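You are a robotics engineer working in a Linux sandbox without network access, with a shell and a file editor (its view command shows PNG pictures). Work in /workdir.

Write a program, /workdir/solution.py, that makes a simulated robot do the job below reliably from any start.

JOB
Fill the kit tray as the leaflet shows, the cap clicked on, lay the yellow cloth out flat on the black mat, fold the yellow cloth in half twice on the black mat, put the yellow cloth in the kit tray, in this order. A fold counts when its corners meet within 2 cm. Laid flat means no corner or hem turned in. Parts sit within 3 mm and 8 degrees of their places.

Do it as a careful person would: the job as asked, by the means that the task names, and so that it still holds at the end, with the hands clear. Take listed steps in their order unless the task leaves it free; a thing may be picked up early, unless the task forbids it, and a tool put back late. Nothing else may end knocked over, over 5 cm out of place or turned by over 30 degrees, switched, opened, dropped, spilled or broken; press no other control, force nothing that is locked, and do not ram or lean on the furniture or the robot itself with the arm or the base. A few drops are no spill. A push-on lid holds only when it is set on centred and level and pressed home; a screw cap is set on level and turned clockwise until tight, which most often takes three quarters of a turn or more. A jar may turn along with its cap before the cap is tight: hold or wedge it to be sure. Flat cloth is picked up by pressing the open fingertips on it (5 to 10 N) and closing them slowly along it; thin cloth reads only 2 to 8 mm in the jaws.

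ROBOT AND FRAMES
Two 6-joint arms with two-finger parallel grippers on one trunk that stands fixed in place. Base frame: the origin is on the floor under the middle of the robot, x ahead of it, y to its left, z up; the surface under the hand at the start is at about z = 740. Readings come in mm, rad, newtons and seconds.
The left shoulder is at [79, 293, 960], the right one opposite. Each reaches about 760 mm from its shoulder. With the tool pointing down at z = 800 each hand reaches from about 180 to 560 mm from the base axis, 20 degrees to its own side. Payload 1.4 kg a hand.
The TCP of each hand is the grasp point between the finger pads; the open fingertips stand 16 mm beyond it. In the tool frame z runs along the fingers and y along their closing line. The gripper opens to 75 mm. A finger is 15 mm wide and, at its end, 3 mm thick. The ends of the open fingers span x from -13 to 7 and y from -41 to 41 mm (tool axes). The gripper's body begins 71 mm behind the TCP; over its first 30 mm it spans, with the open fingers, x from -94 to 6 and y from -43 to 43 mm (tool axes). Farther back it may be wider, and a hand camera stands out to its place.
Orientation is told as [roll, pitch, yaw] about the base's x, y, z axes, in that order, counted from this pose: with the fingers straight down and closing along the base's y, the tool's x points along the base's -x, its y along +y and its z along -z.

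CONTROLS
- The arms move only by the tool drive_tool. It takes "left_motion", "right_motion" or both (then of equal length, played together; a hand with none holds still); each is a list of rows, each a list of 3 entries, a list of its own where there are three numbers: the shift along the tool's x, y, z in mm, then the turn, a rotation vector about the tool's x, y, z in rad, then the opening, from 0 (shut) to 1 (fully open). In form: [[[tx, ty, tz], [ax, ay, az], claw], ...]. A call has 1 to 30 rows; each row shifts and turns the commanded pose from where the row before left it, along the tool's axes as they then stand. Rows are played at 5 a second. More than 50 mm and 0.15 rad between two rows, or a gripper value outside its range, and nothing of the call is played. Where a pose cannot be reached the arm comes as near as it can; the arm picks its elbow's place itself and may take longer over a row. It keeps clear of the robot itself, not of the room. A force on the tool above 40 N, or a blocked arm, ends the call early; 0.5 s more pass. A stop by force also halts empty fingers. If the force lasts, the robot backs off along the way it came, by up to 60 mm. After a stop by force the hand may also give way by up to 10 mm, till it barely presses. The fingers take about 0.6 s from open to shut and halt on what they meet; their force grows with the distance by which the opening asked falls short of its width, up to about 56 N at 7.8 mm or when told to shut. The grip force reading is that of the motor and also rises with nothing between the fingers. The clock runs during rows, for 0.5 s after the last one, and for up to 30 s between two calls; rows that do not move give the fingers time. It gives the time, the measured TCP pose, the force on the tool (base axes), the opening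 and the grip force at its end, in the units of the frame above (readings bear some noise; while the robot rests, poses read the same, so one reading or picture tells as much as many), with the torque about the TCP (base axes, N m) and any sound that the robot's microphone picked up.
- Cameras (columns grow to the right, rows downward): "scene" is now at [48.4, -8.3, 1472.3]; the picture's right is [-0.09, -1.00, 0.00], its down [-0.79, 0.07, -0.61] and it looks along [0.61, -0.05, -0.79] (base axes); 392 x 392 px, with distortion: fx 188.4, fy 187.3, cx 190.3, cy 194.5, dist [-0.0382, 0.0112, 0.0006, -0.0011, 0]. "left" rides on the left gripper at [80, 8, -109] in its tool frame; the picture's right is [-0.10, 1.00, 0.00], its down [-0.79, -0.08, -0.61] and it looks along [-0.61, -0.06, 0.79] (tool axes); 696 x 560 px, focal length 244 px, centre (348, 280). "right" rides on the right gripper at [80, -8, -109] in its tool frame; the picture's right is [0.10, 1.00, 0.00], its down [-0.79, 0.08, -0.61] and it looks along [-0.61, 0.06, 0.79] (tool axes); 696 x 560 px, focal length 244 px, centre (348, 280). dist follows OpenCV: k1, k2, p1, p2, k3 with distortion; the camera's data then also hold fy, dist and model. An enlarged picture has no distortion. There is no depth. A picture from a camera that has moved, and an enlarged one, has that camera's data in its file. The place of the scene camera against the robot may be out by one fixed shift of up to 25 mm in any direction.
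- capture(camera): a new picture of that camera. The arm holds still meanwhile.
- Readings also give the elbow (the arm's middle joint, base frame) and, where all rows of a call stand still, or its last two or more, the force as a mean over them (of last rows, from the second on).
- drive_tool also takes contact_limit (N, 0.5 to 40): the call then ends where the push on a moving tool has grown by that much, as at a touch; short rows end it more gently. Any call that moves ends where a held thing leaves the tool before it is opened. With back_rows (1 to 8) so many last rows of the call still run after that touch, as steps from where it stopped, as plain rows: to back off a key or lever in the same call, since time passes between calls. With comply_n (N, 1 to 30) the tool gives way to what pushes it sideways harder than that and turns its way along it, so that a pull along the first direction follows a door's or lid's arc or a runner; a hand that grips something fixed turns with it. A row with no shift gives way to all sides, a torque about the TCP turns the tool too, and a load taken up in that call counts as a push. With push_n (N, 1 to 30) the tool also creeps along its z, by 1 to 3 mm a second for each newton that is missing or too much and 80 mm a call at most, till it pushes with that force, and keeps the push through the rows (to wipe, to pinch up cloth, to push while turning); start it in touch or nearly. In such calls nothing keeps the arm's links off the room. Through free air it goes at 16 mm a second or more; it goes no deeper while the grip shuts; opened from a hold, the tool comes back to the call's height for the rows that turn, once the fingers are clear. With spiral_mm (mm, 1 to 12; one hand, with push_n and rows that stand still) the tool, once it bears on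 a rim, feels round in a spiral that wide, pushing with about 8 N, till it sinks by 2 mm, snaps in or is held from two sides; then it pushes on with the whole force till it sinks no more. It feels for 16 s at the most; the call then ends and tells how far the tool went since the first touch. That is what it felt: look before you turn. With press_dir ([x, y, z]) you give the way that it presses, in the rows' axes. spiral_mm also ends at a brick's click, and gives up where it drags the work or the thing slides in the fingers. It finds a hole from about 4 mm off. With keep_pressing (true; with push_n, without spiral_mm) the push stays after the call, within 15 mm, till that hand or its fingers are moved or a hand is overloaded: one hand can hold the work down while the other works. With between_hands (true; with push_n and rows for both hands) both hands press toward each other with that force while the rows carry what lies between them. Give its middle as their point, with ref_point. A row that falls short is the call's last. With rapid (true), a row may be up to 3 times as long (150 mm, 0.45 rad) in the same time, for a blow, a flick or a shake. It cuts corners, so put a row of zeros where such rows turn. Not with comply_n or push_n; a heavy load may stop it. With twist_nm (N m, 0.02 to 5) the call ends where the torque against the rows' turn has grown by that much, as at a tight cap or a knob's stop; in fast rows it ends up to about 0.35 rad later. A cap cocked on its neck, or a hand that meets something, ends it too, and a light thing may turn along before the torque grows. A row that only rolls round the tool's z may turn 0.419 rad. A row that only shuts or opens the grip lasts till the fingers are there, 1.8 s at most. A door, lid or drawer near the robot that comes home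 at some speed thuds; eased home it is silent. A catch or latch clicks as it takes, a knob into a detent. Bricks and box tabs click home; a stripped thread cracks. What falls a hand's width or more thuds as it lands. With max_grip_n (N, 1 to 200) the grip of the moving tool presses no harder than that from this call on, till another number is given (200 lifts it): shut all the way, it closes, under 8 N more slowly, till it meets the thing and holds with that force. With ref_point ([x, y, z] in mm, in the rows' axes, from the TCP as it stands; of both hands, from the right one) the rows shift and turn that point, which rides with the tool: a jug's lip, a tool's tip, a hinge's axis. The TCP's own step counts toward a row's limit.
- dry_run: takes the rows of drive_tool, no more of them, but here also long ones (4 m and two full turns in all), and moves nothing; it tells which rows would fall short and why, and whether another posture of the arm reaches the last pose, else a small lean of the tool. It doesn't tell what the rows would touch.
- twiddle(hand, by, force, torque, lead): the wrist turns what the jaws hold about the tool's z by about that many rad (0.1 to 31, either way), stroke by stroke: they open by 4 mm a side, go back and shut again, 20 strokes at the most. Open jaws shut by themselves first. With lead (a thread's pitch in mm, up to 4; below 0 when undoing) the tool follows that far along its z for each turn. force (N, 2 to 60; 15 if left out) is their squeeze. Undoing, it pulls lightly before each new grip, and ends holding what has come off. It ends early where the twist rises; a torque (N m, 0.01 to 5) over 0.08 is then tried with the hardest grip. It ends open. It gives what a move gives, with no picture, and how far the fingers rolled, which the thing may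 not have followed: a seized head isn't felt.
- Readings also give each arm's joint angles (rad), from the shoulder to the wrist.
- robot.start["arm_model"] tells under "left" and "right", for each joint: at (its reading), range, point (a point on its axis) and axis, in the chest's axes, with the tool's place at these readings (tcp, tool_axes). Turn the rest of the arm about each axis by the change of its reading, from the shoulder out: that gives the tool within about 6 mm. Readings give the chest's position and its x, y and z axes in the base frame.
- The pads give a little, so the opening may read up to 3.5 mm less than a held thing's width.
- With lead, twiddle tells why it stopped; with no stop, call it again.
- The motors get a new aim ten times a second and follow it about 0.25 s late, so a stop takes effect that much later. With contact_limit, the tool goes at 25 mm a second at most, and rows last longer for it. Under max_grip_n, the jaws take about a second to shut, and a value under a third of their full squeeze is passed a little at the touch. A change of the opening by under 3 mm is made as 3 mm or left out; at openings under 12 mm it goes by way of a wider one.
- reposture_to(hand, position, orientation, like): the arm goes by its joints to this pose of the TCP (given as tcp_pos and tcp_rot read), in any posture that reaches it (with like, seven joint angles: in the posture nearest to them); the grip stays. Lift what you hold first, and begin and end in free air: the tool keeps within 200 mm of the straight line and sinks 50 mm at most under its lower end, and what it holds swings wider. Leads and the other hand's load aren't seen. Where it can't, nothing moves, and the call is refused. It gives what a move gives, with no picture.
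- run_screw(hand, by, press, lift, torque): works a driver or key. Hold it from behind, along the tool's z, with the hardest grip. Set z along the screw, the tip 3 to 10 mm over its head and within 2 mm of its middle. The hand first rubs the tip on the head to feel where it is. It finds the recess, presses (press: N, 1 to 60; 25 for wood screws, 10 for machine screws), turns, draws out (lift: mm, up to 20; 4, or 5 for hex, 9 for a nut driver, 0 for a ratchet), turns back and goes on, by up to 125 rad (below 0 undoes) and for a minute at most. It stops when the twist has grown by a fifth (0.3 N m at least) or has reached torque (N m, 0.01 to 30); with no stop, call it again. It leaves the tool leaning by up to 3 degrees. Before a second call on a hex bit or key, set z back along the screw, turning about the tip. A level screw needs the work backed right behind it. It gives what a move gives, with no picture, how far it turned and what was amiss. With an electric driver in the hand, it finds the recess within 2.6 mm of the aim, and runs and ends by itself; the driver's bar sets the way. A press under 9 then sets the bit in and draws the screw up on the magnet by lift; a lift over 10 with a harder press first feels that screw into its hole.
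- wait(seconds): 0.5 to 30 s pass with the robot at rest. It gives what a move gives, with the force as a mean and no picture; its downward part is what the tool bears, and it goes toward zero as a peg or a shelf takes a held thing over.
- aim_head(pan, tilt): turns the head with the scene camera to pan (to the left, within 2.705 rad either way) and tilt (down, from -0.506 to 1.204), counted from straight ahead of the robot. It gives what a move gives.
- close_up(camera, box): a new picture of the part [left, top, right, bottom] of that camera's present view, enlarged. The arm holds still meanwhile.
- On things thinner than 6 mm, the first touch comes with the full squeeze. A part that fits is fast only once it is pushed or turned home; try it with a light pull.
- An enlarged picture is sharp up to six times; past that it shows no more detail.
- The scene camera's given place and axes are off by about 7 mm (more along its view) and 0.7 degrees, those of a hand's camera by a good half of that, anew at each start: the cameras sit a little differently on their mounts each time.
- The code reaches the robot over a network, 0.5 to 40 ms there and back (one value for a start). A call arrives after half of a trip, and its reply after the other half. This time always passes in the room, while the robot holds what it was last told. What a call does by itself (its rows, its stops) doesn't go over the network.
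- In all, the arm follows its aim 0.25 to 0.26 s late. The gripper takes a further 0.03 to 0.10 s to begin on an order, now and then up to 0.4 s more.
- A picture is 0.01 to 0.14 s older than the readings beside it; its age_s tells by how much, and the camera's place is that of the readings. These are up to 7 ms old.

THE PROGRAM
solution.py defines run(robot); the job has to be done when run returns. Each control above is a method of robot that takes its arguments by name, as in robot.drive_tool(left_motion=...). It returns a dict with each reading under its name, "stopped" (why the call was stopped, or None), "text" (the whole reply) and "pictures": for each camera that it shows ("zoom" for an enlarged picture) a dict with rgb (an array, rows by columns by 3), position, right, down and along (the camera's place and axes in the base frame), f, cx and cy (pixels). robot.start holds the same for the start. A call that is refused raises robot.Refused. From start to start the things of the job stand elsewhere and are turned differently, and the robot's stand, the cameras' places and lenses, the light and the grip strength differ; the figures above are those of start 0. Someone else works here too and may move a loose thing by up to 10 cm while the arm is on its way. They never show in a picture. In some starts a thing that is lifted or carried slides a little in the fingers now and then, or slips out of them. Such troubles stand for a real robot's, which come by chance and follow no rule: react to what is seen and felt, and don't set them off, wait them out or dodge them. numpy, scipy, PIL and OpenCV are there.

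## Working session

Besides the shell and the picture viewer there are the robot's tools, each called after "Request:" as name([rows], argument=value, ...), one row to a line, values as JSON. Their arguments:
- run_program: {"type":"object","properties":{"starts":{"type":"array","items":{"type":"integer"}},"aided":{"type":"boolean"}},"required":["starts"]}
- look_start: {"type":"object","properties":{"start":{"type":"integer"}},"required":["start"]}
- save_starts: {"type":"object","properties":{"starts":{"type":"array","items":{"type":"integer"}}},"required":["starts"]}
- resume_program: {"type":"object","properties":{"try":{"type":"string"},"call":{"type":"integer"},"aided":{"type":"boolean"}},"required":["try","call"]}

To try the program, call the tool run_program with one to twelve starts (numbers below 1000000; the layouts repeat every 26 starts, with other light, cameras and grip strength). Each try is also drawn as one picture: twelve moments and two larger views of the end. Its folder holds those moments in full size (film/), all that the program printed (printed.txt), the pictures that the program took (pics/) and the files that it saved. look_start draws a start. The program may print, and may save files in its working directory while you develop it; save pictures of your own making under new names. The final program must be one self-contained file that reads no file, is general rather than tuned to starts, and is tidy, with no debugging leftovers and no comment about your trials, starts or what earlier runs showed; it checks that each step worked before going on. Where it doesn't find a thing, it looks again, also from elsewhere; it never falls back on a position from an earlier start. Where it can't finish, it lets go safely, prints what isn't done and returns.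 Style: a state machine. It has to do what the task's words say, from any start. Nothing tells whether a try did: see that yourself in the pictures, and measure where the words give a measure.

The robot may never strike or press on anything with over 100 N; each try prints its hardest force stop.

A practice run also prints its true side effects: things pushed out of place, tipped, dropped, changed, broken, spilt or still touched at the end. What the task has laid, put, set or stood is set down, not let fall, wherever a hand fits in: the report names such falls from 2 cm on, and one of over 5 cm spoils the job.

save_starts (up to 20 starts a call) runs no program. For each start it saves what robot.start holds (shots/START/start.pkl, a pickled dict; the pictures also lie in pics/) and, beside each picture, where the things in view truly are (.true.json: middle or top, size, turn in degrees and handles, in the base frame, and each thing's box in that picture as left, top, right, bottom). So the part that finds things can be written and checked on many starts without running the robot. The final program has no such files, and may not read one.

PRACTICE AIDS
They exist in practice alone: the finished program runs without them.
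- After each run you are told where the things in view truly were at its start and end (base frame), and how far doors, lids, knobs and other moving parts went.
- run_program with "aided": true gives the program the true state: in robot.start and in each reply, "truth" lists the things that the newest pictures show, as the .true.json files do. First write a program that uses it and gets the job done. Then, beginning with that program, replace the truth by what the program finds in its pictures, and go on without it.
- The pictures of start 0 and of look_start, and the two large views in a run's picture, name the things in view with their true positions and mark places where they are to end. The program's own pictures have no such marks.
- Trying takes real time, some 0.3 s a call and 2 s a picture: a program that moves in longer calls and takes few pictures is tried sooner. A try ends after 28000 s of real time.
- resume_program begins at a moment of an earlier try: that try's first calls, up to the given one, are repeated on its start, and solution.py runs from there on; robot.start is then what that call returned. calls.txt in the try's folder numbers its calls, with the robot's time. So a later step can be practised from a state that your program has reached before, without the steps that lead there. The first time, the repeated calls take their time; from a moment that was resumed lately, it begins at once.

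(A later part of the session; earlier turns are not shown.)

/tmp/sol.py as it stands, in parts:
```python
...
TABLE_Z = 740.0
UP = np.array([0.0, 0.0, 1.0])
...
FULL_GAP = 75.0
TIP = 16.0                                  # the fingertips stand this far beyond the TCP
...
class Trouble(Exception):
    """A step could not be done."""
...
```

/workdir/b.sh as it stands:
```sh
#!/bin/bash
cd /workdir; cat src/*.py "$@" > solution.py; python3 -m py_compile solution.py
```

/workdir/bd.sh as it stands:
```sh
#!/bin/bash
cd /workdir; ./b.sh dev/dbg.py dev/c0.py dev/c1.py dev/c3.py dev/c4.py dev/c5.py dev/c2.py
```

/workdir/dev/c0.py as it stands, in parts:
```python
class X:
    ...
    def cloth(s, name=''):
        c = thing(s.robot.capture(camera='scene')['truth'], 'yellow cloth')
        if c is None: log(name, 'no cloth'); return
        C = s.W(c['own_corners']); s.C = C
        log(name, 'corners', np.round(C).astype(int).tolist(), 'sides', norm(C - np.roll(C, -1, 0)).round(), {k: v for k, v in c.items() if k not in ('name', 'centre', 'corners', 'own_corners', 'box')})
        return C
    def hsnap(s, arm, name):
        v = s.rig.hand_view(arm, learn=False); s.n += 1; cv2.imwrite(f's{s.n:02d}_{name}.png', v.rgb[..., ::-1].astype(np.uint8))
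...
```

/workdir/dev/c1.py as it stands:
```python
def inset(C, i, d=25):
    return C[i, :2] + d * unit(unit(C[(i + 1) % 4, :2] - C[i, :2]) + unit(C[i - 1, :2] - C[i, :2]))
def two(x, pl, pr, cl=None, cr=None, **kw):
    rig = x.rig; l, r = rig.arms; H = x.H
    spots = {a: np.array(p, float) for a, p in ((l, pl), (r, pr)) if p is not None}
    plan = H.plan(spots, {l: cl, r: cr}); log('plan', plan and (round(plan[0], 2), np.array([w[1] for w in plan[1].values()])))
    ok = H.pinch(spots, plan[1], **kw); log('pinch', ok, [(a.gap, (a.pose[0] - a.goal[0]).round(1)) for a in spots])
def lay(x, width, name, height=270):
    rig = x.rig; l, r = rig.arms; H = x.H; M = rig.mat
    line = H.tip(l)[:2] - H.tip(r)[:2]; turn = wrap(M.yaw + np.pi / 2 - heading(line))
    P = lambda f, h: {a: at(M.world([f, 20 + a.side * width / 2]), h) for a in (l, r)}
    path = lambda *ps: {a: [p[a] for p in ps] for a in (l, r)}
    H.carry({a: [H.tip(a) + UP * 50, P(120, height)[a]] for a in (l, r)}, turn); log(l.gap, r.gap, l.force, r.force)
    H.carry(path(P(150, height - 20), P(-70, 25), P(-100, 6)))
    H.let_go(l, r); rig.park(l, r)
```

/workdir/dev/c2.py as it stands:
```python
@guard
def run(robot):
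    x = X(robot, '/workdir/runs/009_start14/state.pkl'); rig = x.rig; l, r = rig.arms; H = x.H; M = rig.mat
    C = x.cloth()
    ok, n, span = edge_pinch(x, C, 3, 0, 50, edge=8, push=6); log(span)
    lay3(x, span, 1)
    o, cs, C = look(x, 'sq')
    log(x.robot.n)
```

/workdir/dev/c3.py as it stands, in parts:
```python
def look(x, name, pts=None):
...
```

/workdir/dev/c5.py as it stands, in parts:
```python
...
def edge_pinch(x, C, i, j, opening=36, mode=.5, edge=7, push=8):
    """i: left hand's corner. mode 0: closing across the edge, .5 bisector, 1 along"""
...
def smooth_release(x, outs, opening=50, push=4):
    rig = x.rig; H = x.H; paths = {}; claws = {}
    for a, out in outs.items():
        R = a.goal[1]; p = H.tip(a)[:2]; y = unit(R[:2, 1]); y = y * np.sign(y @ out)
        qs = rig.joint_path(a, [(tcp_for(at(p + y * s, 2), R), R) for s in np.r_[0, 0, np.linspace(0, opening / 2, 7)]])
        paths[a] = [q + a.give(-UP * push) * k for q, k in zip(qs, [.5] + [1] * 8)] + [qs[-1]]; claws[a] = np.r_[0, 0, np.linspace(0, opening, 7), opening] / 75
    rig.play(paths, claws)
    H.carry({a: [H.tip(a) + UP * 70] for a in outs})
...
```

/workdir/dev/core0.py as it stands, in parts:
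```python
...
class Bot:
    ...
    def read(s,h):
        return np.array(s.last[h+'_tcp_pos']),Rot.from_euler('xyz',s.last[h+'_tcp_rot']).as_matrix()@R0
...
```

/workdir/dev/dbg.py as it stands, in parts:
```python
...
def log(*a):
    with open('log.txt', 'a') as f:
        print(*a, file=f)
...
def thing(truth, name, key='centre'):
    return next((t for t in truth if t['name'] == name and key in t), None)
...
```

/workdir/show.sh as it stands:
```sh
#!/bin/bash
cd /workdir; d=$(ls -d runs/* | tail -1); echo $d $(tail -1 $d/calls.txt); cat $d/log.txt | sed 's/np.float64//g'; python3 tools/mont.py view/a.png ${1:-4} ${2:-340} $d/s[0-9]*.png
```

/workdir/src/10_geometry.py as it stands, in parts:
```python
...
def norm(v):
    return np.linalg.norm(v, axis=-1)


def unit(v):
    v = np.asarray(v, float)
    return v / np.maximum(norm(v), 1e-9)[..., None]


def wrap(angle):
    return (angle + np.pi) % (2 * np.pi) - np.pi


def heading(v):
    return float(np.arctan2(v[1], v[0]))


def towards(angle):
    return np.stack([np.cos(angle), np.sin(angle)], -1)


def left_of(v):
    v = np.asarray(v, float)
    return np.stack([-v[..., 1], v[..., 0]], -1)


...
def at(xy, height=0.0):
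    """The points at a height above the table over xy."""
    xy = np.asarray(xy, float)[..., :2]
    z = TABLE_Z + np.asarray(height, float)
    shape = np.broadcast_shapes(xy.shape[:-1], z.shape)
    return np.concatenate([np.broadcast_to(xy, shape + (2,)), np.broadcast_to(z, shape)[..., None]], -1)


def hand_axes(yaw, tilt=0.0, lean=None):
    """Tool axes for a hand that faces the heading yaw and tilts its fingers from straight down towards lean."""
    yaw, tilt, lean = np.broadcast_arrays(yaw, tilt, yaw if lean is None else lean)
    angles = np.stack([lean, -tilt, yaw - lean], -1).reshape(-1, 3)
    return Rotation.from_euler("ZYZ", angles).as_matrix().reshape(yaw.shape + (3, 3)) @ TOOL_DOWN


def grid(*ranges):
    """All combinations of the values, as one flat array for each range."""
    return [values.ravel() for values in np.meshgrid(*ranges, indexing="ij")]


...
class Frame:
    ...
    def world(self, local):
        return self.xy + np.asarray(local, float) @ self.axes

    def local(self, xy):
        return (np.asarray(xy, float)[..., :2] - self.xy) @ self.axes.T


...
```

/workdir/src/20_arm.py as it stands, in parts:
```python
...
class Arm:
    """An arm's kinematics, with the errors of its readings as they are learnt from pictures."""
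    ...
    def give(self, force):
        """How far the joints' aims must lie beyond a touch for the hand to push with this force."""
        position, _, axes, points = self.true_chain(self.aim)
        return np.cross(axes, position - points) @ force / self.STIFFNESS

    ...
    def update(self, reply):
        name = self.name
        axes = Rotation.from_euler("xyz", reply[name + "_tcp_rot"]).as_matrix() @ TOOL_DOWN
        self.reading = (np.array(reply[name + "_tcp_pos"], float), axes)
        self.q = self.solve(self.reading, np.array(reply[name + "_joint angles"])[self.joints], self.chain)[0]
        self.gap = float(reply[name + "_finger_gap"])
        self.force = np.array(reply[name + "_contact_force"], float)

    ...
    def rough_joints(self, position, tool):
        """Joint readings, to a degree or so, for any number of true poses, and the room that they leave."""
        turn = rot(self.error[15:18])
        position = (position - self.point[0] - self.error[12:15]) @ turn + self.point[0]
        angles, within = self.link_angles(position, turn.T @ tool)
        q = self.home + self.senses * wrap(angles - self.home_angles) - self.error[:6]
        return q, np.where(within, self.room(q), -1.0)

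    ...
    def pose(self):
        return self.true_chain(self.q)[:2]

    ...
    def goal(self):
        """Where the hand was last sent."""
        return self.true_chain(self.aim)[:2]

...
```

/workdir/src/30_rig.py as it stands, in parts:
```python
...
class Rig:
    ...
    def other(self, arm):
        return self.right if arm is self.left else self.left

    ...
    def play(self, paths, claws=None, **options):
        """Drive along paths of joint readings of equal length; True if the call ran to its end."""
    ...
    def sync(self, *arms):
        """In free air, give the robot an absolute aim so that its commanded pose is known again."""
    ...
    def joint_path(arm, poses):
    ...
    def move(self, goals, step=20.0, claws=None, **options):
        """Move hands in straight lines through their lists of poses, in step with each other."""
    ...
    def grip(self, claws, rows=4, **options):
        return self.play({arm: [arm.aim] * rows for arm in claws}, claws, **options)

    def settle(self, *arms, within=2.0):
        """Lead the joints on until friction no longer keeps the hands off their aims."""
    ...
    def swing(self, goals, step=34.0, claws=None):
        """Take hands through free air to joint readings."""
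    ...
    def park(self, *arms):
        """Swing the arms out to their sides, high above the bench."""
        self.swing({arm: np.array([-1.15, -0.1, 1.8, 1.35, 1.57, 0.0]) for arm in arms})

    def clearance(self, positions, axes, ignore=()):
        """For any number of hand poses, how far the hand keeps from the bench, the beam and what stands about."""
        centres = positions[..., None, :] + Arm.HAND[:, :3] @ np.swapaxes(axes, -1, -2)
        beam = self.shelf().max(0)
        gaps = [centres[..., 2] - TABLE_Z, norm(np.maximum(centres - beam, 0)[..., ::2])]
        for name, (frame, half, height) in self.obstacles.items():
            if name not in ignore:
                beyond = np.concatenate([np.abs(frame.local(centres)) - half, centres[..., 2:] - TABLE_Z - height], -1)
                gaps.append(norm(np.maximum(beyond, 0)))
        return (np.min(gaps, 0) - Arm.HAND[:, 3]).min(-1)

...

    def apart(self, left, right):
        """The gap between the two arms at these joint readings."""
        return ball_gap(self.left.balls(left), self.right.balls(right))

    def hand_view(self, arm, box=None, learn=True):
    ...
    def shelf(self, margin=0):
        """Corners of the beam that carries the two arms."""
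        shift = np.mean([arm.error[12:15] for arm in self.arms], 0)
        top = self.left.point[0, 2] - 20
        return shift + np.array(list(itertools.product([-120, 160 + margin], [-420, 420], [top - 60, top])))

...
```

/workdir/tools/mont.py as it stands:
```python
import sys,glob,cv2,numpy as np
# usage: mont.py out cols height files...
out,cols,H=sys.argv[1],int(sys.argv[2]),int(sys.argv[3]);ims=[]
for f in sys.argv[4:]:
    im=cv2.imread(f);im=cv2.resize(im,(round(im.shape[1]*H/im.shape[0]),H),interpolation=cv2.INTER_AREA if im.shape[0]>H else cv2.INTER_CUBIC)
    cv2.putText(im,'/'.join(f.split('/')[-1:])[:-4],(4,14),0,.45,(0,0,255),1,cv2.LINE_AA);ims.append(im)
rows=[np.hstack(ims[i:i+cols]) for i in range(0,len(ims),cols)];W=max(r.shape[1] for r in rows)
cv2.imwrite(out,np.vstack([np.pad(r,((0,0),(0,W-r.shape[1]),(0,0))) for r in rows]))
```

```bash
cd /workdir; python3 - <<'P'
s=open('src/30_rig.py').read()
old=s[s.index('    def clearance(self'):s.index('    def apart(self')]
new='''    def clearance(self, positions, axes, ignore=(), wall=None):
        """For any number of hand poses, how far the hand keeps from the bench, the trunk and what stands about.

        A wall (a point and a normal) is an upright plane that the hand has to stay in front of."""
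        centres = positions[..., None, :] + Arm.HAND[:, :3] @ np.swapaxes(axes, -1, -2)
        beam = self.shelf().max(0)
        gaps = [centres[..., 2] - TABLE_Z, norm(np.maximum(centres - beam, 0)[..., ::2]), norm(centres[..., :2]) - 90]
        gaps += [norm(centres[..., :2] - arm.base) - 75 for arm in self.arms]
        if wall is not None:
            gaps.append((centres[..., :2] - wall[0]) @ wall[1])
        for name, (frame, half, height) in self.obstacles.items():
            if name not in ignore:
                beyond = np.concatenate([np.abs(frame.local(centres)) - half, centres[..., 2:] - TABLE_Z - height], -1)
                gaps.append(norm(np.maximum(beyond, 0)))
        return (np.min(gaps, 0) - Arm.HAND[:, 3]).min(-1)

    def allows(self, arm, positions, axes, room=0.12, clear=12.0, **options):
        return (arm.rough_joints(positions, axes)[1] > room) & (self.clearance(positions, axes, **options) > clear)

'''
s=s.replace(old,new)
open('src/30_rig.py','w').write(s)
P
cat > src/60_cloth_moves.py <<'E'

# ---------------------------------------------------------------- handling cloth

PINCH_GAP = 50.0


def tcp_for(tips, axes):
    """The TCP that puts the lowest point of the shut fingertips at tips."""
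    return tips - axes @ [-3.0, 0.0, TIP] + UP * 10 * np.abs(axes[..., 2, :1])


def walls(spots):
    """For each of two hands at {arm: point}, the plane midway between them."""
    if len(spots) == 1:
        return dict.fromkeys(spots)
    middle = np.mean([spot[:2] for spot in spots.values()], 0)
    return {arm: (middle, unit(spot[:2] - middle)) for arm, spot in spots.items()}


class ClothHands:
    """Pinches cloth and carries it along paths of the fingertips."""

    TURN, TILT, ROLL = grid(np.arange(-1.2, 1.21, 0.2), np.arange(-0.3, 1.25, 0.1), [-0.6, -0.3, 0, 0.3, 0.6])
    ROLLED = Rotation.from_euler("x", ROLL[:, None]).as_matrix()

    def __init__(self, rig):
        self.rig = rig
        self.yaw = {}

    def tip(self, arm):
        position, axes = arm.goal
        return position - tcp_for(np.zeros(3), axes)

    def postures(self, arm, xy, closing=None, wall=None, height=0.0):
        """Ways to pinch at xy as (cost, yaw, axes, joints), the best first; closing is the wished line."""
        turn, tilt = grid(np.arange(-1.8, 1.81, 0.1), np.arange(-0.2, 0.95, 0.1))
        yaw = heading(xy - arm.base) + turn
        axes = hand_axes(yaw, tilt)
        good = np.all([self.rig.allows(arm, tcp_for(at(xy, height + h), axes), axes, wall=wall) for h in (0, 50)], 0)
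        cost = 0.5 * np.abs(tilt) + 0.1 * turn ** 2
        if closing is not None:
            cost = cost + 2 * (towards(yaw) @ closing) ** 2
        best = {}
        for i in sorted(np.flatnonzero(good), key=cost.__getitem__):
            best.setdefault(turn[i], i)
        joints = arm.rough_joints(tcp_for(at(xy, height), axes), axes)[0]
        return [(cost[i], yaw[i], axes[i], joints[i]) for i in best.values()]

    def plan(self, spots, closings=None):
        """The cost and the postures for pinching at {arm: xy}, or None."""
        options = [self.postures(arm, spots[arm], (closings or {}).get(arm), wall) for arm, wall in walls(spots).items()]
        choices = sorted(itertools.product(*options), key=lambda choice: sum(way[0] for way in choice))
        for choice in choices[:150]:
            ways = dict(zip(spots, choice))
            if len(ways) == 1 or self.rig.apart(ways[self.rig.left][3], ways[self.rig.right][3]) > 25:
                return sum(way[0] for way in choice), ways
        return None

    def pinch(self, spots, ways, push=7.0, opening=PINCH_GAP):
        """Pinch the cloth at {arm: xy}; True if every hand holds it."""
        rig = self.rig

        def poses(height):
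            return {arm: (tcp_for(at(xy, height), ways[arm][2]), ways[arm][2]) for arm, xy in spots.items()}

        rig.swing({arm: rig.joint_path(arm, [pose])[0] for arm, pose in poses(50).items()},
                  claws=dict.fromkeys(spots, opening / FULL_GAP))
        rig.move({arm: [pose] for arm, pose in poses(16).items()})
        rig.settle(*spots, within=2.5)
        rig.move({arm: [pose] for arm, pose in poses(2).items()}, step=6)
        touch = {arm: arm.aim for arm in spots}
        pressed = {arm: arm.aim + arm.give(-UP * push) for arm in spots}
        rig.play({arm: np.linspace(touch[arm], pressed[arm], 4)[1:] for arm in spots})
        for _ in range(4):
            gaps = {arm: np.linspace(min(arm.gap, opening), 0, 9)[1:] / FULL_GAP for arm in spots}
            if rig.play({arm: [pressed[arm]] * 8 for arm in spots}, gaps):
                break
            rig.sync(*spots)
        rig.play({arm: [touch[arm]] * 2 for arm in spots}, dict.fromkeys(spots, 0))
        self.yaw.update({arm: ways[arm][1] for arm in spots})
        return self.holds(*spots)

    def holds(self, *arms):
        return all(0.5 < arm.gap < 25 for arm in arms)

    def carry_axes(self, arm, tip, yaw, wall=None):
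        """The hand's possible axes at a point of a path, and their costs: it should stand upright and face yaw."""
        axes = hand_axes(yaw + self.TURN, self.TILT) @ self.ROLLED
        cost = self.TURN ** 2 + 0.3 * self.TILT ** 2 + 0.5 * self.ROLL ** 2
        return axes, np.where(self.rig.allows(arm, tcp_for(tip, axes), axes, 0.16, 15, wall=wall), cost, np.inf)

    def carry(self, paths, turn=0.0, level=False, step=20.0, **options):
        """Take the fingertips along {arm: points} while the hands turn; level leaves both fingertips equally high."""
        points = np.array([[self.tip(arm)] + list(path) for arm, path in paths.items()])
        way = np.r_[0, np.cumsum(norm(np.diff(points, axis=1)).max(0) + 1e-6)]
        marks = np.concatenate([np.linspace(a, b, int((b - a) / 50) + 2)[1:] for a, b in zip(way, way[1:])])
        tips = {arm: np.stack([np.interp(marks, way, values) for values in path.T], -1) for arm, path in zip(paths, points)}
        goals = {}
        for arm in paths:
            before, total, trail = arm.goal[1][None], np.zeros(1), []
            for i, mark in enumerate(marks):
                wall = walls({other: tips[other][i] for other in paths})[arm]
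                axes, cost = self.carry_axes(arm, tips[arm][i], self.yaw[arm] + turn * mark / way[-1], wall)
                if level and i == len(marks) - 1:
                    cost = np.where(self.ROLL == 0, cost + 8 * self.TURN ** 2, np.inf)
                axes, cost = axes[cost < np.inf], cost[cost < np.inf]
                if len(cost) == 0:
                    raise Trouble(f"the {arm.name} hand cannot reach {np.round(tips[arm][i])}")
                sums = total + 4 * (3 - axes.reshape(-1, 9) @ before.reshape(-1, 9).T)
                trail.append((axes, sums.argmin(1)))
                before, total = axes, sums.min(1) + cost
            index, goals[arm] = total.argmin(), []
            for tip, (axes, back) in zip(tips[arm][::-1], trail[::-1]):
                goals[arm].insert(0, (tcp_for(tip, axes[index]), axes[index]))
                index = back[index]
            self.yaw[arm] += turn
        if not self.rig.move(goals, step, **options):
            raise Trouble("a hand was stopped: " + str(self.rig.reply["stopped"]))

    def let_go(self, *arms, opening=PINCH_GAP):
        self.rig.grip(dict.fromkeys(arms, opening / FULL_GAP), 3)
        self.carry({arm: [self.tip(arm) + UP * 70] for arm in arms})
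E
cat >> dev/c5.py <<'E'
def can2(x, tips, turn=0):
    w = walls(tips)
    return all((x.H.carry_axes(a, p, x.H.yaw[a] + turn, w[a])[1] < 1.5).any() for a, p in tips.items())
def lay3(x, width, sense, shift=0, height=280, opening=50, stop=75):
    rig = x.rig; l, r = rig.arms; H = x.H; M = rig.mat
    line = H.tip(l)[:2] - H.tip(r)[:2]; turn = wrap(M.yaw + np.pi / 2 - heading(line))
    P = lambda f, h: {a: at(M.world([f * sense, shift + a.side * width / 2]), h) for a in (l, r)}
    path = lambda *ps: {a: [p[a] for p in ps] for a in (l, r)}
    start = next(f for f in range(-220, 100, 10) if min(p[0] for p in P(f, 0).values()) > 225 and all(can2(x, P(f, h), turn) for h in (height, height - 80)))
    H.carry({a: [H.tip(a) + UP * 50, P(0, height)[a], P(start, height)[a]] for a in (l, r)}, turn); log('  up', start, l.gap, r.gap, [(a.pose[0] - a.goal[0]).round(1) for a in (l, r)]); x.cloth('  hang')
    H.carry(path(P(start + 10, 200), P(stop - 40, 30), P(stop, 5)), level=True); x.cloth('  laid')
    smooth_release(x, {a: M.axes[0] * sense + M.axes[1] * a.side for a in (l, r)}, opening); rig.park(l, r)
E
./bd.sh
```

```text
(no output)
```

Request:
resume_program(try="runs/031_start14", call=170, aided=true)

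```text
start 14: the program ran to its end; ended at 336 s after 23 calls; force stops 0; side effects: none; picture: runs/035_start14/film.png
truly, at the start (base frame, mm): screen spray middle [640.0, -219.0, 784.0], turned -47.0 degrees; dust brush middle [585.0, -173.0, 776.0], turned 101.0 degrees; swab tube middle [591.0, -88.0, 773.0], turned 122.0 degrees; spray cap middle [489.0, -113.0, 753.0], turned 57.0 degrees; yellow cloth middle [362.0, 198.0, 759.0], its own corners [[320.0, 298.0, 741.0], [368.0, 220.0, 741.0], [449.0, 172.0, 757.0], [278.0, 156.0, 741.0]], 30% lying open; black mat top [422.0, -135.0, 740.0], turned -90.0 degrees; kit tray top [545.0, 154.0, 744.0], turned -90.0 degrees; kit tray middle [545.0, 185.0, 755.0], turned -90.0 degrees; thumb nut middle [555.0, -355.0, 745.0], turned -90.0 degrees; thumb nut middle [607.0, -355.0, 745.0], turned -90.0 degrees; face plate middle [635.0, -470.0, 755.0], turned -90.0 degrees; panel rest middle [635.0, -470.0, 746.0], turned -90.0 degrees
truly, at the end (base frame, mm): screen spray middle [370.0, -478.0, 784.0], turned -85.0 degrees; dust brush middle [298.0, -479.0, 776.0], turned 49.0 degrees; swab tube middle [359.0, -549.0, 773.0], turned 61.0 degrees; spray cap middle [300.0, -551.0, 753.0], turned -3.0 degrees; yellow cloth middle [376.0, -63.0, 745.0], its own corners [[362.0, -117.0, 741.0], [217.0, -83.0, 714.0], [341.0, -60.0, 742.0], [540.0, -21.0, 741.0]], 70% lying open; black mat top [422.0, -135.0, 740.0], turned -90.0 degrees; kit tray top [553.0, 162.0, 744.0], turned -89.0 degrees
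```

```bash
cd /workdir; ./show.sh 3 392
```

```text
runs/035_start14 193 336.0 s capture
 corners [[476, -210, 741], [317, -200, 755], [331, 24, 742], [468, 38, 751]] sides [160. 225. 138. 248.] {'top_z': 775.0, 'lies_open': 0.75}
plan ((0.13), array([-0.75,  0.79]))
pinch False [(2.2, array([ 1.5, -1.5,  4.9])), (0.0, array([0.7, 1.6, 1.2]))]
  closing off [0, -2]
161.41832058967842
  up -190 2.2 0.0 [array([-1.1,  1. , -0.5]), array([-0.1,  0.1,  1.3])]
  hang corners [[281, -65, 836], [237, -40, 739], [170, -59, 839], [245, -25, 1010]] sides [109. 122. 190. 182.] {'top_z': 1034.0, 'lies_open': 0.16}
  laid corners [[343, -95, 741], [212, -53, 701], [300, -41, 742], [501, -26, 741]] sides [143.  98. 202. 172.] {'top_z': 769.0, 'lies_open': 0.61}
sq corners [[360, -94, 741], [215, -60, 714], [339, -37, 742], [538, 2, 741]] sides [151. 129. 203. 202.] {'top_z': 772.0, 'lies_open': 0.7}
  area 45739
23
```

```bash
cd /workdir; cat > dev/c2.py <<'E'
@guard
def run(robot):
    x = X(robot, '/workdir/runs/009_start14/state.pkl'); rig = x.rig; l, r = rig.arms; H = x.H; M = rig.mat
    C = x.cloth()
    ok, n, span = edge_pinch(x, C, 3, 0, 50, mode=0, edge=10, push=6); log(span)
    if not ok: return
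    lay3(x, span - 4, 1, stop=55)
    o, cs, C = look(x, 'sq')
    log(x.robot.n)
E
./bd.sh
```

```text
(no output)
```

Request:
resume_program(try="runs/031_start14", call=170, aided=true)

```text
start 14: the program ran to its end; ended at 332 s after 19 calls; force stops 0; side effects: care cloth is still touched; picture: runs/036_start14/film.png
truly, at the start (base frame, mm): screen spray middle [640.0, -219.0, 784.0], turned -47.0 degrees; dust brush middle [585.0, -173.0, 776.0], turned 101.0 degrees; swab tube middle [591.0, -88.0, 773.0], turned 122.0 degrees; spray cap middle [489.0, -113.0, 753.0], turned 57.0 degrees; yellow cloth middle [362.0, 198.0, 759.0], its own corners [[320.0, 298.0, 741.0], [368.0, 220.0, 741.0], [449.0, 172.0, 757.0], [278.0, 156.0, 741.0]], 30% lying open; black mat top [422.0, -135.0, 740.0], turned -90.0 degrees; kit tray top [545.0, 154.0, 744.0], turned -90.0 degrees; kit tray middle [545.0, 185.0, 755.0], turned -90.0 degrees; thumb nut middle [555.0, -355.0, 745.0], turned -90.0 degrees; thumb nut middle [607.0, -355.0, 745.0], turned -90.0 degrees; face plate middle [635.0, -470.0, 755.0], turned -90.0 degrees; panel rest middle [635.0, -470.0, 746.0], turned -90.0 degrees
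truly, at the end (base frame, mm): screen spray middle [370.0, -478.0, 784.0], turned -85.0 degrees; dust brush middle [298.0, -479.0, 776.0], turned 49.0 degrees; swab tube middle [359.0, -549.0, 773.0], turned 61.0 degrees; spray cap middle [300.0, -551.0, 753.0], turned -3.0 degrees; yellow cloth middle [400.0, -123.0, 745.0], its own corners [[494.0, -258.0, 741.0], [292.0, -225.0, 768.0], [298.0, 12.0, 749.0], [479.0, -35.0, 741.0]], 81% lying open; black mat top [422.0, -135.0, 740.0], turned -90.0 degrees; thumb nut middle [607.0, -355.0, 745.0], turned -90.0 degrees; thumb nut middle [659.0, -355.0, 745.0], turned -90.0 degrees; thumb nut middle [711.0, -355.0, 745.0], turned -90.0 degrees; kit tray middle [552.0, 193.0, 755.0], turned -89.0 degrees; panel rest middle [635.0, -470.0, 746.0], turned -90.0 degrees; face plate middle [635.0, -470.0, 755.0], turned -90.0 degrees; encoder knob middle [770.0, -440.0, 747.0], turned -90.0 degrees; encoder knob middle [770.0, -500.0, 747.0], turned -90.0 degrees; care kit leaflet middle [855.0, 77.0, 873.0], turned -81.0 degrees; terminal case middle [635.0, -645.0, 766.0], turned -90.0 degrees
```

```bash
cd /workdir; ./show.sh 3 392
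```

```text
runs/036_start14 189 331.8 s capture
 corners [[476, -210, 741], [317, -200, 755], [331, 24, 742], [468, 38, 751]] sides [160. 225. 138. 248.] {'top_z': 775.0, 'lies_open': 0.75}
plan ((0.44), array([-1.43, -1.45]))
pinch True [(2.9, array([ 2.4, -0.6,  4.7])), (2.3, array([0.8, 2.3, 1.6]))]
  closing off [-6, -5]
228.12899870833314
  up -190 2.9 2.3 [array([-0. , -1.9, -0.8]), array([-0.5,  0.8,  1.2])]
  hang corners [[249, -229, 1013], [196, -195, 841], [185, 16, 844], [244, -8, 1007]] sides [183. 211. 175. 221.] {'top_z': 1040.0, 'lies_open': 0.14}
  laid corners [[492, -235, 741], [290, -202, 768], [296, 35, 749], [477, -12, 741]] sides [206. 238. 187. 224.] {'top_z': 771.0, 'lies_open': 0.81}
CRASH File "solution.py", line 1325, in run
    lay3(x, span - 4, 1, stop=55)
    ~~~~^^^^^^^^^^^^^^^^^^^^^^^^^
  File "solution.py", line 1318, in lay3
    smooth_release(x, {a: M.axes[0] * sense + M.axes[1] * a.side for a in (l, r)}, opening); rig.park(l, r)
    ~~~~~~~~~~~~~~^^^^^^^^^^^^^^^^^^^^^^^^^^^^^^^^^^^^^^^^^^^^^^^^^^^^^^^^^^^^^^^^^^^^^^^^^
  File "solution.py", line 1294, in smooth_release
    qs = rig.joint_path(a, [(tcp_for(at(p + y * s, 2), R), R) for s in np.r_[0, 0, np.linspace(0, opening / 2, 7)]])
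  File "solution.py", line 596, in joint_path
    raise Trouble(f"the {arm.name} hand cannot reach {np.round(pose[0])}")
<run_path>.Trouble: the left hand cannot reach [495.   8. 759.]
[ WARN:0@0.007] global loadsave.cpp:275 findDecoder imread_('runs/036_start14/s[0-9]*.png'): can't open/read file: check file path/integrity
Traceback (most recent call last):
  File "/workdir/tools/mont.py", line 5, in <module>
    im=cv2.imread(f);im=cv2.resize(im,(round(im.shape[1]*H/im.shape[0]),H),interpolation=cv2.INTER_AREA if im.shape[0]>H else cv2.INTER_CUBIC)
                                             ^^^^^^^^
AttributeError: 'NoneType' object has no attribute 'shape'
```

```bash
cd /workdir; cat > dev/c2.py <<'E'
@guard
def run(robot):
    x = X(robot, '/workdir/runs/009_start14/state.pkl'); rig = x.rig; l, r = rig.arms; H = x.H; M = rig.mat
    for a in (l, r): H.yaw[a] = heading(-left_of(a.goal[1][:2, 1])); log(H.yaw[a], H.tip(a))
    rig.sync(l, r)
    H.carry({a: [at(H.tip(a)[:2] + [20, 0], 8)] for a in (l, r)}, level=True)
    H.carry({a: [at(H.tip(a)[:2], 5)] for a in (l, r)}, level=True)
    x.hsnap(l, 'l'); x.hsnap(r, 'r'); x.cloth()
    rig.grip({l: 2 / 3, r: 2 / 3}, 4); x.hsnap(l, 'l'); x.hsnap(r, 'r'); x.cloth()
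    H.let_go(l, r); rig.park(l, r)
    o, cs, C = look(x, 'sq')
    robot.wait(seconds=20)
    o, cs, C = look(x, 'sq')
    log(x.robot.n)
E
./bd.sh
```

```text
(no output)
```

Request:
resume_program(try="runs/036_start14", call=189, aided=true)

```text
start 14: the program ran to its end; ended at 368 s after 23 calls; force stops 0; side effects: none; picture: runs/037_start14/film.png
truly, at the start (base frame, mm): screen spray middle [640.0, -219.0, 784.0], turned -47.0 degrees; dust brush middle [585.0, -173.0, 776.0], turned 101.0 degrees; swab tube middle [591.0, -88.0, 773.0], turned 122.0 degrees; spray cap middle [489.0, -113.0, 753.0], turned 57.0 degrees; yellow cloth middle [362.0, 198.0, 759.0], its own corners [[320.0, 298.0, 741.0], [368.0, 220.0, 741.0], [449.0, 172.0, 757.0], [278.0, 156.0, 741.0]], 30% lying open; black mat top [422.0, -135.0, 740.0], turned -90.0 degrees; kit tray top [545.0, 154.0, 744.0], turned -90.0 degrees; kit tray middle [545.0, 185.0, 755.0], turned -90.0 degrees; thumb nut middle [555.0, -355.0, 745.0], turned -90.0 degrees; thumb nut middle [607.0, -355.0, 745.0], turned -90.0 degrees; face plate middle [635.0, -470.0, 755.0], turned -90.0 degrees; panel rest middle [635.0, -470.0, 746.0], turned -90.0 degrees
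truly, at the end (base frame, mm): screen spray middle [370.0, -478.0, 784.0], turned -85.0 degrees; dust brush middle [298.0, -479.0, 776.0], turned 49.0 degrees; swab tube middle [359.0, -549.0, 773.0], turned 61.0 degrees; spray cap middle [300.0, -551.0, 753.0], turned -3.0 degrees; yellow cloth middle [419.0, -124.0, 745.0], its own corners [[535.0, -247.0, 741.0], [311.0, -230.0, 768.0], [315.0, 7.0, 751.0], [494.0, -33.0, 741.0]], 85% lying open; black mat top [422.0, -135.0, 740.0], turned -90.0 degrees; kit tray top [553.0, 162.0, 744.0], turned -89.0 degrees
```

```bash
cd /workdir; ./show.sh 3 392
```

```text
runs/037_start14 212 367.8 s capture
-1.4606806519609075 [474.93  -2.55 749.87]
-1.4761114328331175 [ 475.52 -224.08  746.71]
 corners [[513, -235, 741], [309, -206, 768], [313, 31, 749], [498, -15, 741]] sides [208. 238. 191. 221.] {'top_z': 772.0, 'lies_open': 0.82}
 corners [[534, -224, 741], [309, -207, 768], [313, 30, 751], [488, -11, 741]] sides [227. 238. 180. 218.] {'top_z': 769.0, 'lies_open': 0.84}
sq corners [[533, -224, 741], [309, -207, 768], [313, 30, 751], [492, -10, 741]] sides [226. 238. 184. 218.] {'top_z': 770.0, 'lies_open': 0.85}
  area 54579
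sq corners [[533, -224, 741], [309, -207, 768], [313, 30, 751], [492, -10, 741]] sides [226. 238. 184. 218.] {'top_z': 770.0, 'lies_open': 0.85}
  area 54580
22
```

View /workdir/view/a.png

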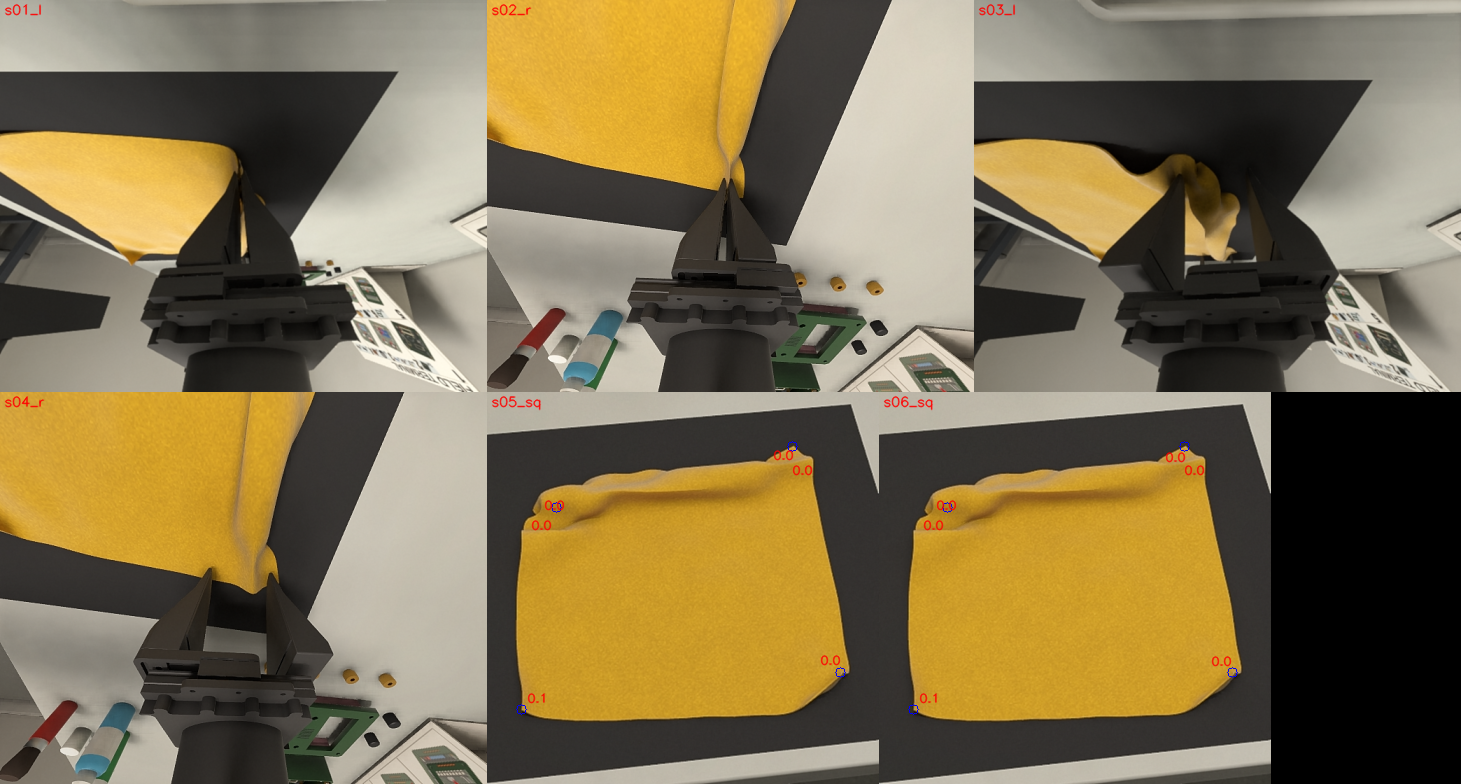

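```bash
cd /workdir; cat >> dev/c5.py <<'E'
def tip_axes(x, a, pts, wall, along=None):
    """one hand orientation for touching all pts with shut fingers"""
    turn, tilt = grid(np.arange(-1.6, 1.61, .1), np.arange(0, 1.05, .1)); yaw = heading(np.mean(pts, 0) - a.base) + turn; R = hand_axes(yaw, tilt)
    good = np.all([x.rig.allows(a, tcp_for(at(p, h), R), R, .15, wall=wall) for p in pts for h in (0, 45)], 0)
    cost = .3 * tilt + .1 * turn ** 2 + (0 if along is None else .4 * (towards(yaw) @ along) ** 2)
    return R[good][cost[good].argmin()] if good.any() else None
def wipe(x, pin, p, a, s, e, force=3, hold=8):
    rig = x.rig; w = walls({pin: p, a: s}); d = unit(e - s)
    Rp = tip_axes(x, pin, [p], w[pin]); Ra = tip_axes(x, a, [s, e], w[a], d)
    if Rp is None or Ra is None: log('no wipe', Rp is None, Ra is None); return
    pose = lambda q, R, h: (tcp_for(at(q, h), R), R)
    rig.swing({pin: rig.joint_path(pin, [pose(p, Rp, 45)])[0], a: rig.joint_path(a, [pose(s, Ra, 45)])[0]}, claws={pin: 0, a: 0})
    rig.move({pin: [pose(p, Rp, 15), pose(p, Rp, 2)], a: [pose(s, Ra, 15), pose(s, Ra, 2)]}, step=12)
    t = pin.aim; rig.play({pin: np.linspace(t, t + pin.give(-UP * hold), 3)[1:], a: np.linspace(a.aim, a.aim + a.give(-UP * force), 3)[1:]})
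    qs = rig.joint_path(a, [pose(q, Ra, 2) for q in np.linspace(s, e, int(norm(e - s) / 12) + 2)]); path = []
    for q in qs: a.aim, keep = q, a.aim; path.append(q + a.give(-UP * force)); a.aim = keep
    rig.play({a: path}); log('wipe end', (a.pose[0] - pose(e, Ra, 0)[0]).round(1), a.force, (pin.pose[0] - pose(p, Rp, 0)[0]).round(1))
    rig.play({pin: [t], a: [qs[-1]]})
    rig.move({pin: [pose(p, Rp, 45)], a: [pose(e, Ra, 45)]})
E
cat > dev/c2.py <<'E'
@guard
def run(robot):
    x = X(robot, '/workdir/runs/009_start14/state.pkl'); rig = x.rig; l, r = rig.arms; H = x.H; M = rig.mat
    C = x.cloth(); c = C[:, :2].mean(0)
    for k, a in ((1, r), (0, r), (2, l), (3, l)):
        d = unit(C[k, :2] - c)
        wipe(x, rig.other(a), c - d * 70, a, c + d * 60, c + d * 185)
        rig.park(l, r); look(x, 'w%d' % k)
    log(x.robot.n)
E
./bd.sh
```

```text
(no output)
```

Request:
resume_program(try="runs/037_start14", call=212, aided=true)

```text
start 14: the program ran to its end; ended at 455 s after 49 calls; force stops 0; side effects: none; picture: runs/038_start14/film.png
truly, at the start (base frame, mm): screen spray middle [640.0, -219.0, 784.0], turned -47.0 degrees; dust brush middle [585.0, -173.0, 776.0], turned 101.0 degrees; swab tube middle [591.0, -88.0, 773.0], turned 122.0 degrees; spray cap middle [489.0, -113.0, 753.0], turned 57.0 degrees; yellow cloth middle [362.0, 198.0, 759.0], its own corners [[320.0, 298.0, 741.0], [368.0, 220.0, 741.0], [449.0, 172.0, 757.0], [278.0, 156.0, 741.0]], 30% lying open; black mat top [422.0, -135.0, 740.0], turned -90.0 degrees; kit tray top [545.0, 154.0, 744.0], turned -90.0 degrees; kit tray middle [545.0, 185.0, 755.0], turned -90.0 degrees; thumb nut middle [555.0, -355.0, 745.0], turned -90.0 degrees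; thumb nut middle [607.0, -355.0, 745.0], turned -90.0 degrees; face plate middle [635.0, -470.0, 755.0], turned -90.0 degrees; panel rest middle [635.0, -470.0, 746.0], turned -90.0 degrees
truly, at the end (base frame, mm): screen spray middle [370.0, -478.0, 784.0], turned -85.0 degrees; dust brush middle [298.0, -479.0, 776.0], turned 49.0 degrees; swab tube middle [359.0, -549.0, 773.0], turned 61.0 degrees; spray cap middle [300.0, -551.0, 753.0], turned -3.0 degrees; yellow cloth middle [441.0, -132.0, 743.0], its own corners [[564.0, -256.0, 741.0], [318.0, -252.0, 757.0], [324.0, -8.0, 748.0], [517.0, -68.0, 741.0]], 90% lying open; black mat top [422.0, -135.0, 740.0], turned -90.0 degrees; kit tray top [553.0, 162.0, 744.0], turned -89.0 degrees
```

```bash
cd /workdir; ./show.sh 4 330
```

```text
runs/038_start14 261 455.4 s capture
 corners [[533, -224, 741], [309, -207, 768], [313, 30, 751], [492, -10, 741]] sides [226. 238. 184. 218.] {'top_z': 770.0, 'lies_open': 0.85}
wipe end [10.6  4.3  2.9] [3.4 3.5 1.3] [-2.2 -0.4  1.1]
w1 corners [[526, -231, 741], [287, -221, 757], [308, 12, 750], [502, -12, 741]] sides [240. 234. 196. 220.] {'top_z': 769.0, 'lies_open': 0.83}
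  area 54856
wipe end [-18.5  12.5   1.8] [-7.6  2.4  3.5] [ 0.  -2.2  1.5]
w0 corners [[552, -262, 741], [316, -235, 758], [316, 10, 747], [521, -41, 741]] sides [238. 245. 211. 223.] {'top_z': 762.0, 'lies_open': 0.89}
  area 58724
wipe end [8.7 5.5 2.2] [ 2.6 -4.5  0.1] [-3.4 -0.2  1. ]
w2 corners [[556, -255, 741], [310, -229, 759], [309, 14, 748], [521, -26, 741]] sides [248. 243. 216. 232.] {'top_z': 759.0, 'lies_open': 0.9}
  area 59715
wipe end [-2.5  0.7  1.3] [-6.8  1.8  3.9] [0.5 0.2 1.6]
w3 corners [[562, -233, 741], [316, -229, 757], [322, 15, 748], [515, -45, 741]] sides [247. 244. 202. 194.] {'top_z': 760.0, 'lies_open': 0.9}
  area 59611
49
```

View /workdir/view/a.png

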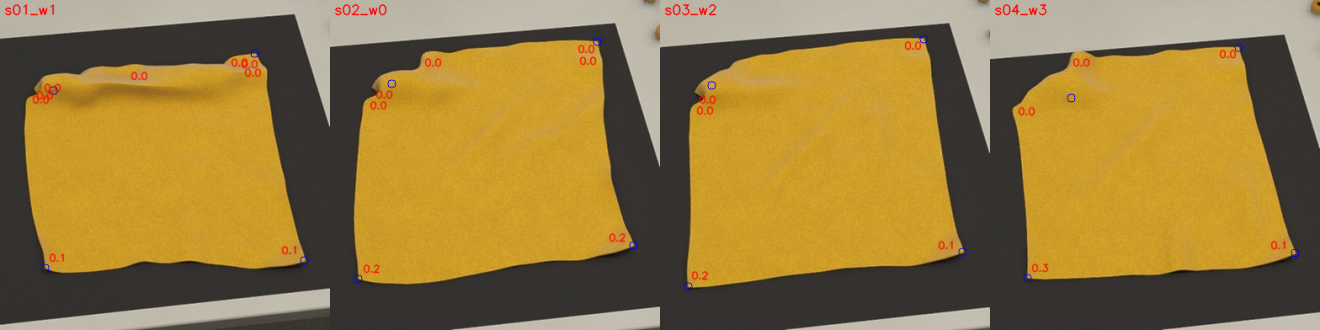

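```bash
cd /workdir; cat >> dev/c5.py <<'E'
def press_q(a, q, f):
    keep, a.aim = a.aim, q; r = q + a.give(-UP * f); a.aim = keep; return r
def slide_jaws(x, moves, push, rows=7):
    """moves: arm -> (from xy, to xy, R, gap0, gap1)"""
    rig = x.rig; paths, claws = {}, {}
    for a, (p, e, R, g0, g1) in moves.items():
        paths[a] = [press_q(a, q, push) for q in rig.joint_path(a, [(tcp_for(at(s, 2), R), R) for s in np.linspace(p, e, rows + 1)])]
        claws[a] = np.linspace(g0, g1, rows + 1) / 75
    return rig.play(paths, claws)
E
cat > dev/c2.py <<'E'
@guard
def run(robot):
    x = X(robot, '/workdir/runs/009_start14/state.pkl'); rig = x.rig; l, r = rig.arms; H = x.H; M = rig.mat
    corners = lambda: x.W(thing(robot.capture(camera='scene')['truth'], 'yellow cloth')['own_corners'])
    for a, k, j in ((r, 1, 2), (l, 2, 1), (r, 0, 1)):
        for opening, so in itertools.product((48, 42, 36), (12, 5)):
            C = corners(); d = unit(C[j, :2] - C[k, :2]); n = left_of(d); n = n * np.sign(n @ (C[:, :2].mean(0) - C[k, :2]))
            p = C[k, :2] + d * (so + opening / 2) + n * 10
            cost, ways = H.plan({a: p}, {a: d}); R = ways[a][2]; pose = lambda p, h: (tcp_for(at(p, h), R), R)
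            rig.swing({a: rig.joint_path(a, [pose(p, 40)])[0]}, claws={a: opening / 75}); rig.line(a, pose(p, 16), pose(p, 2), step=8)
            rig.play({a: np.linspace(a.aim, press_q(a, a.aim, 6), 3)[1:]})
            e = p + d * opening / 2
            slide_jaws(x, {a: (p, e, R, opening, 0)}, 6); g = a.gap
            rig.line(a, pose(e, 2), pose(e, 40)); g2 = a.gap; C1 = corners()
            if so == 12: v = rig.hand_view(a, [268, 215, 428, 335], learn=False); x.n += 1; cv2.imwrite(f's{x.n:02d}_{k}-{opening}.png', v.rgb[..., ::-1].astype(np.uint8))
            rig.line(a, pose(e, 2), step=12); rig.play({a: np.linspace(a.aim, press_q(a, a.aim, 4), 3)[1:]})
            slide_jaws(x, {a: (e, p - d * 4, R, 0, opening + 8)}, 4)
            rig.line(a, pose(p - d * 4, 2), pose(p, 40)); C2 = corners()
            log(k, opening, so, 'gap', g, g2, 'held', np.round([(C1[k, :2] - e) @ d, (C1[k, :2] - e) @ n, C1[k, 2] - 740]), 'after', np.round([(C2[k] - C[k])[:2] @ d, (C2[k] - C[k])[:2] @ n, C2[k, 2] - 740]), 'side', norm(C2[k] - C2[j]).round())
        rig.park(a); look(x, 'k%d' % k)
    log(x.robot.n)
E
./bd.sh
```

```text
(no output)
```

Request:
resume_program(try="runs/038_start14", call=261, aided=true)

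```text
start 14: the program ran to its end; ended at 718 s after 241 calls; force stops 0; side effects: none; picture: runs/039_start14/film.png
truly, at the start (base frame, mm): screen spray middle [640.0, -219.0, 784.0], turned -47.0 degrees; dust brush middle [585.0, -173.0, 776.0], turned 101.0 degrees; swab tube middle [591.0, -88.0, 773.0], turned 122.0 degrees; spray cap middle [489.0, -113.0, 753.0], turned 57.0 degrees; yellow cloth middle [362.0, 198.0, 759.0], its own corners [[320.0, 298.0, 741.0], [368.0, 220.0, 741.0], [449.0, 172.0, 757.0], [278.0, 156.0, 741.0]], 30% lying open; black mat top [422.0, -135.0, 740.0], turned -90.0 degrees; kit tray top [545.0, 154.0, 744.0], turned -90.0 degrees; kit tray middle [545.0, 185.0, 755.0], turned -90.0 degrees; thumb nut middle [555.0, -355.0, 745.0], turned -90.0 degrees; thumb nut middle [607.0, -355.0, 745.0], turned -90.0 degrees; face plate middle [635.0, -470.0, 755.0], turned -90.0 degrees; panel rest middle [635.0, -470.0, 746.0], turned -90.0 degrees
truly, at the end (base frame, mm): screen spray middle [370.0, -478.0, 784.0], turned -85.0 degrees; dust brush middle [298.0, -479.0, 776.0], turned 49.0 degrees; swab tube middle [359.0, -549.0, 773.0], turned 61.0 degrees; spray cap middle [300.0, -551.0, 753.0], turned -3.0 degrees; yellow cloth middle [449.0, -170.0, 743.0], its own corners [[583.0, -275.0, 741.0], [359.0, -311.0, 749.0], [303.0, -63.0, 743.0], [513.0, -97.0, 741.0]], 89% lying open; black mat top [422.0, -135.0, 740.0], turned -90.0 degrees; kit tray top [553.0, 162.0, 744.0], turned -89.0 degrees
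```

```bash
cd /workdir; ./show.sh 4 250
```

```text
runs/039_start14 502 717.5 s capture
1 48 12 gap 2.3 2.3 held [ -5. -12.  22.] after [-5. -3.  9.] side 247.0
1 48 5 gap 2.3 2.2 held [-4. -7. 23.] after [-10.   0.   9.] side 253.0
1 42 12 gap 2.4 2.4 held [-7. -9. 22.] after [-4.  1.  8.] side 245.0
1 42 5 gap 2.3 2.3 held [-5. -8. 22.] after [-10.   2.   9.] side 249.0
1 36 12 gap 2.8 2.8 held [-10.  -9.  25.] after [-6. -0.  5.] side 246.0
1 36 5 gap 0.0 0.0 held [-44. -12.   2.] after [-29.   3.   9.] side 254.0
k1 corners [[564, -244, 741], [321, -293, 749], [284, -42, 749], [500, -58, 741]] sides [248. 254. 217. 197.] {'top_z': 755.0, 'lies_open': 0.94}
  area 62323
2 48 12 gap 2.1 2.1 held [-17. -12.  11.] after [-14.   2.   8.] side 254.0
2 48 5 gap 2.1 2.1 held [-10.  -9.  23.] after [-18.   4.   1.] side 205.0
2 42 12 gap 1.9 1.9 held [-11. -11.  27.] after [-7. -4.  2.] side 203.0
2 42 5 gap 2.0 2.0 held [-12.  -7.  28.] after [-6. -4.  3.] side 211.0
2 36 12 gap 1.6 1.6 held [-14.  -9.  11.] after [-18.   3.   6.] side 231.0
2 36 5 gap 2.6 2.6 held [-8. -8. 24.] after [-8.  0.  3.] side 240.0
k2 corners [[516, -241, 741], [265, -210, 749], [284, 29, 743], [486, -41, 741]] sides [253. 240. 214. 202.] {'top_z': 753.0, 'lies_open': 0.93}
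  area 61862
0 48 12 gap 2.3 2.3 held [ -5. -14.  22.] after [-23.  -0.   1.] side 213.0
0 48 5 gap 2.2 2.2 held [ -8. -10.  22.] after [-13.  -5.   1.] side 228.0
0 42 12 gap 2.1 2.1 held [ -7. -11.  20.] after [-6. -3.  1.] side 234.0
0 42 5 gap 1.8 1.8 held [-11.  -6.  24.] after [-18.   6.   1.] side 227.0
0 36 12 gap 3.4 3.4 held [-2. -9. 32.] after [ 3. -4.  1.] side 221.0
0 36 5 gap 3.1 2.4 held [-11. -11.  21.] after [-6. -6.  1.] side 227.0
k0 corners [[581, -252, 741], [357, -288, 749], [301, -40, 743], [511, -74, 741]] sides [227. 254. 213. 191.] {'top_z': 756.0, 'lies_open': 0.89}
  area 58625
187
```

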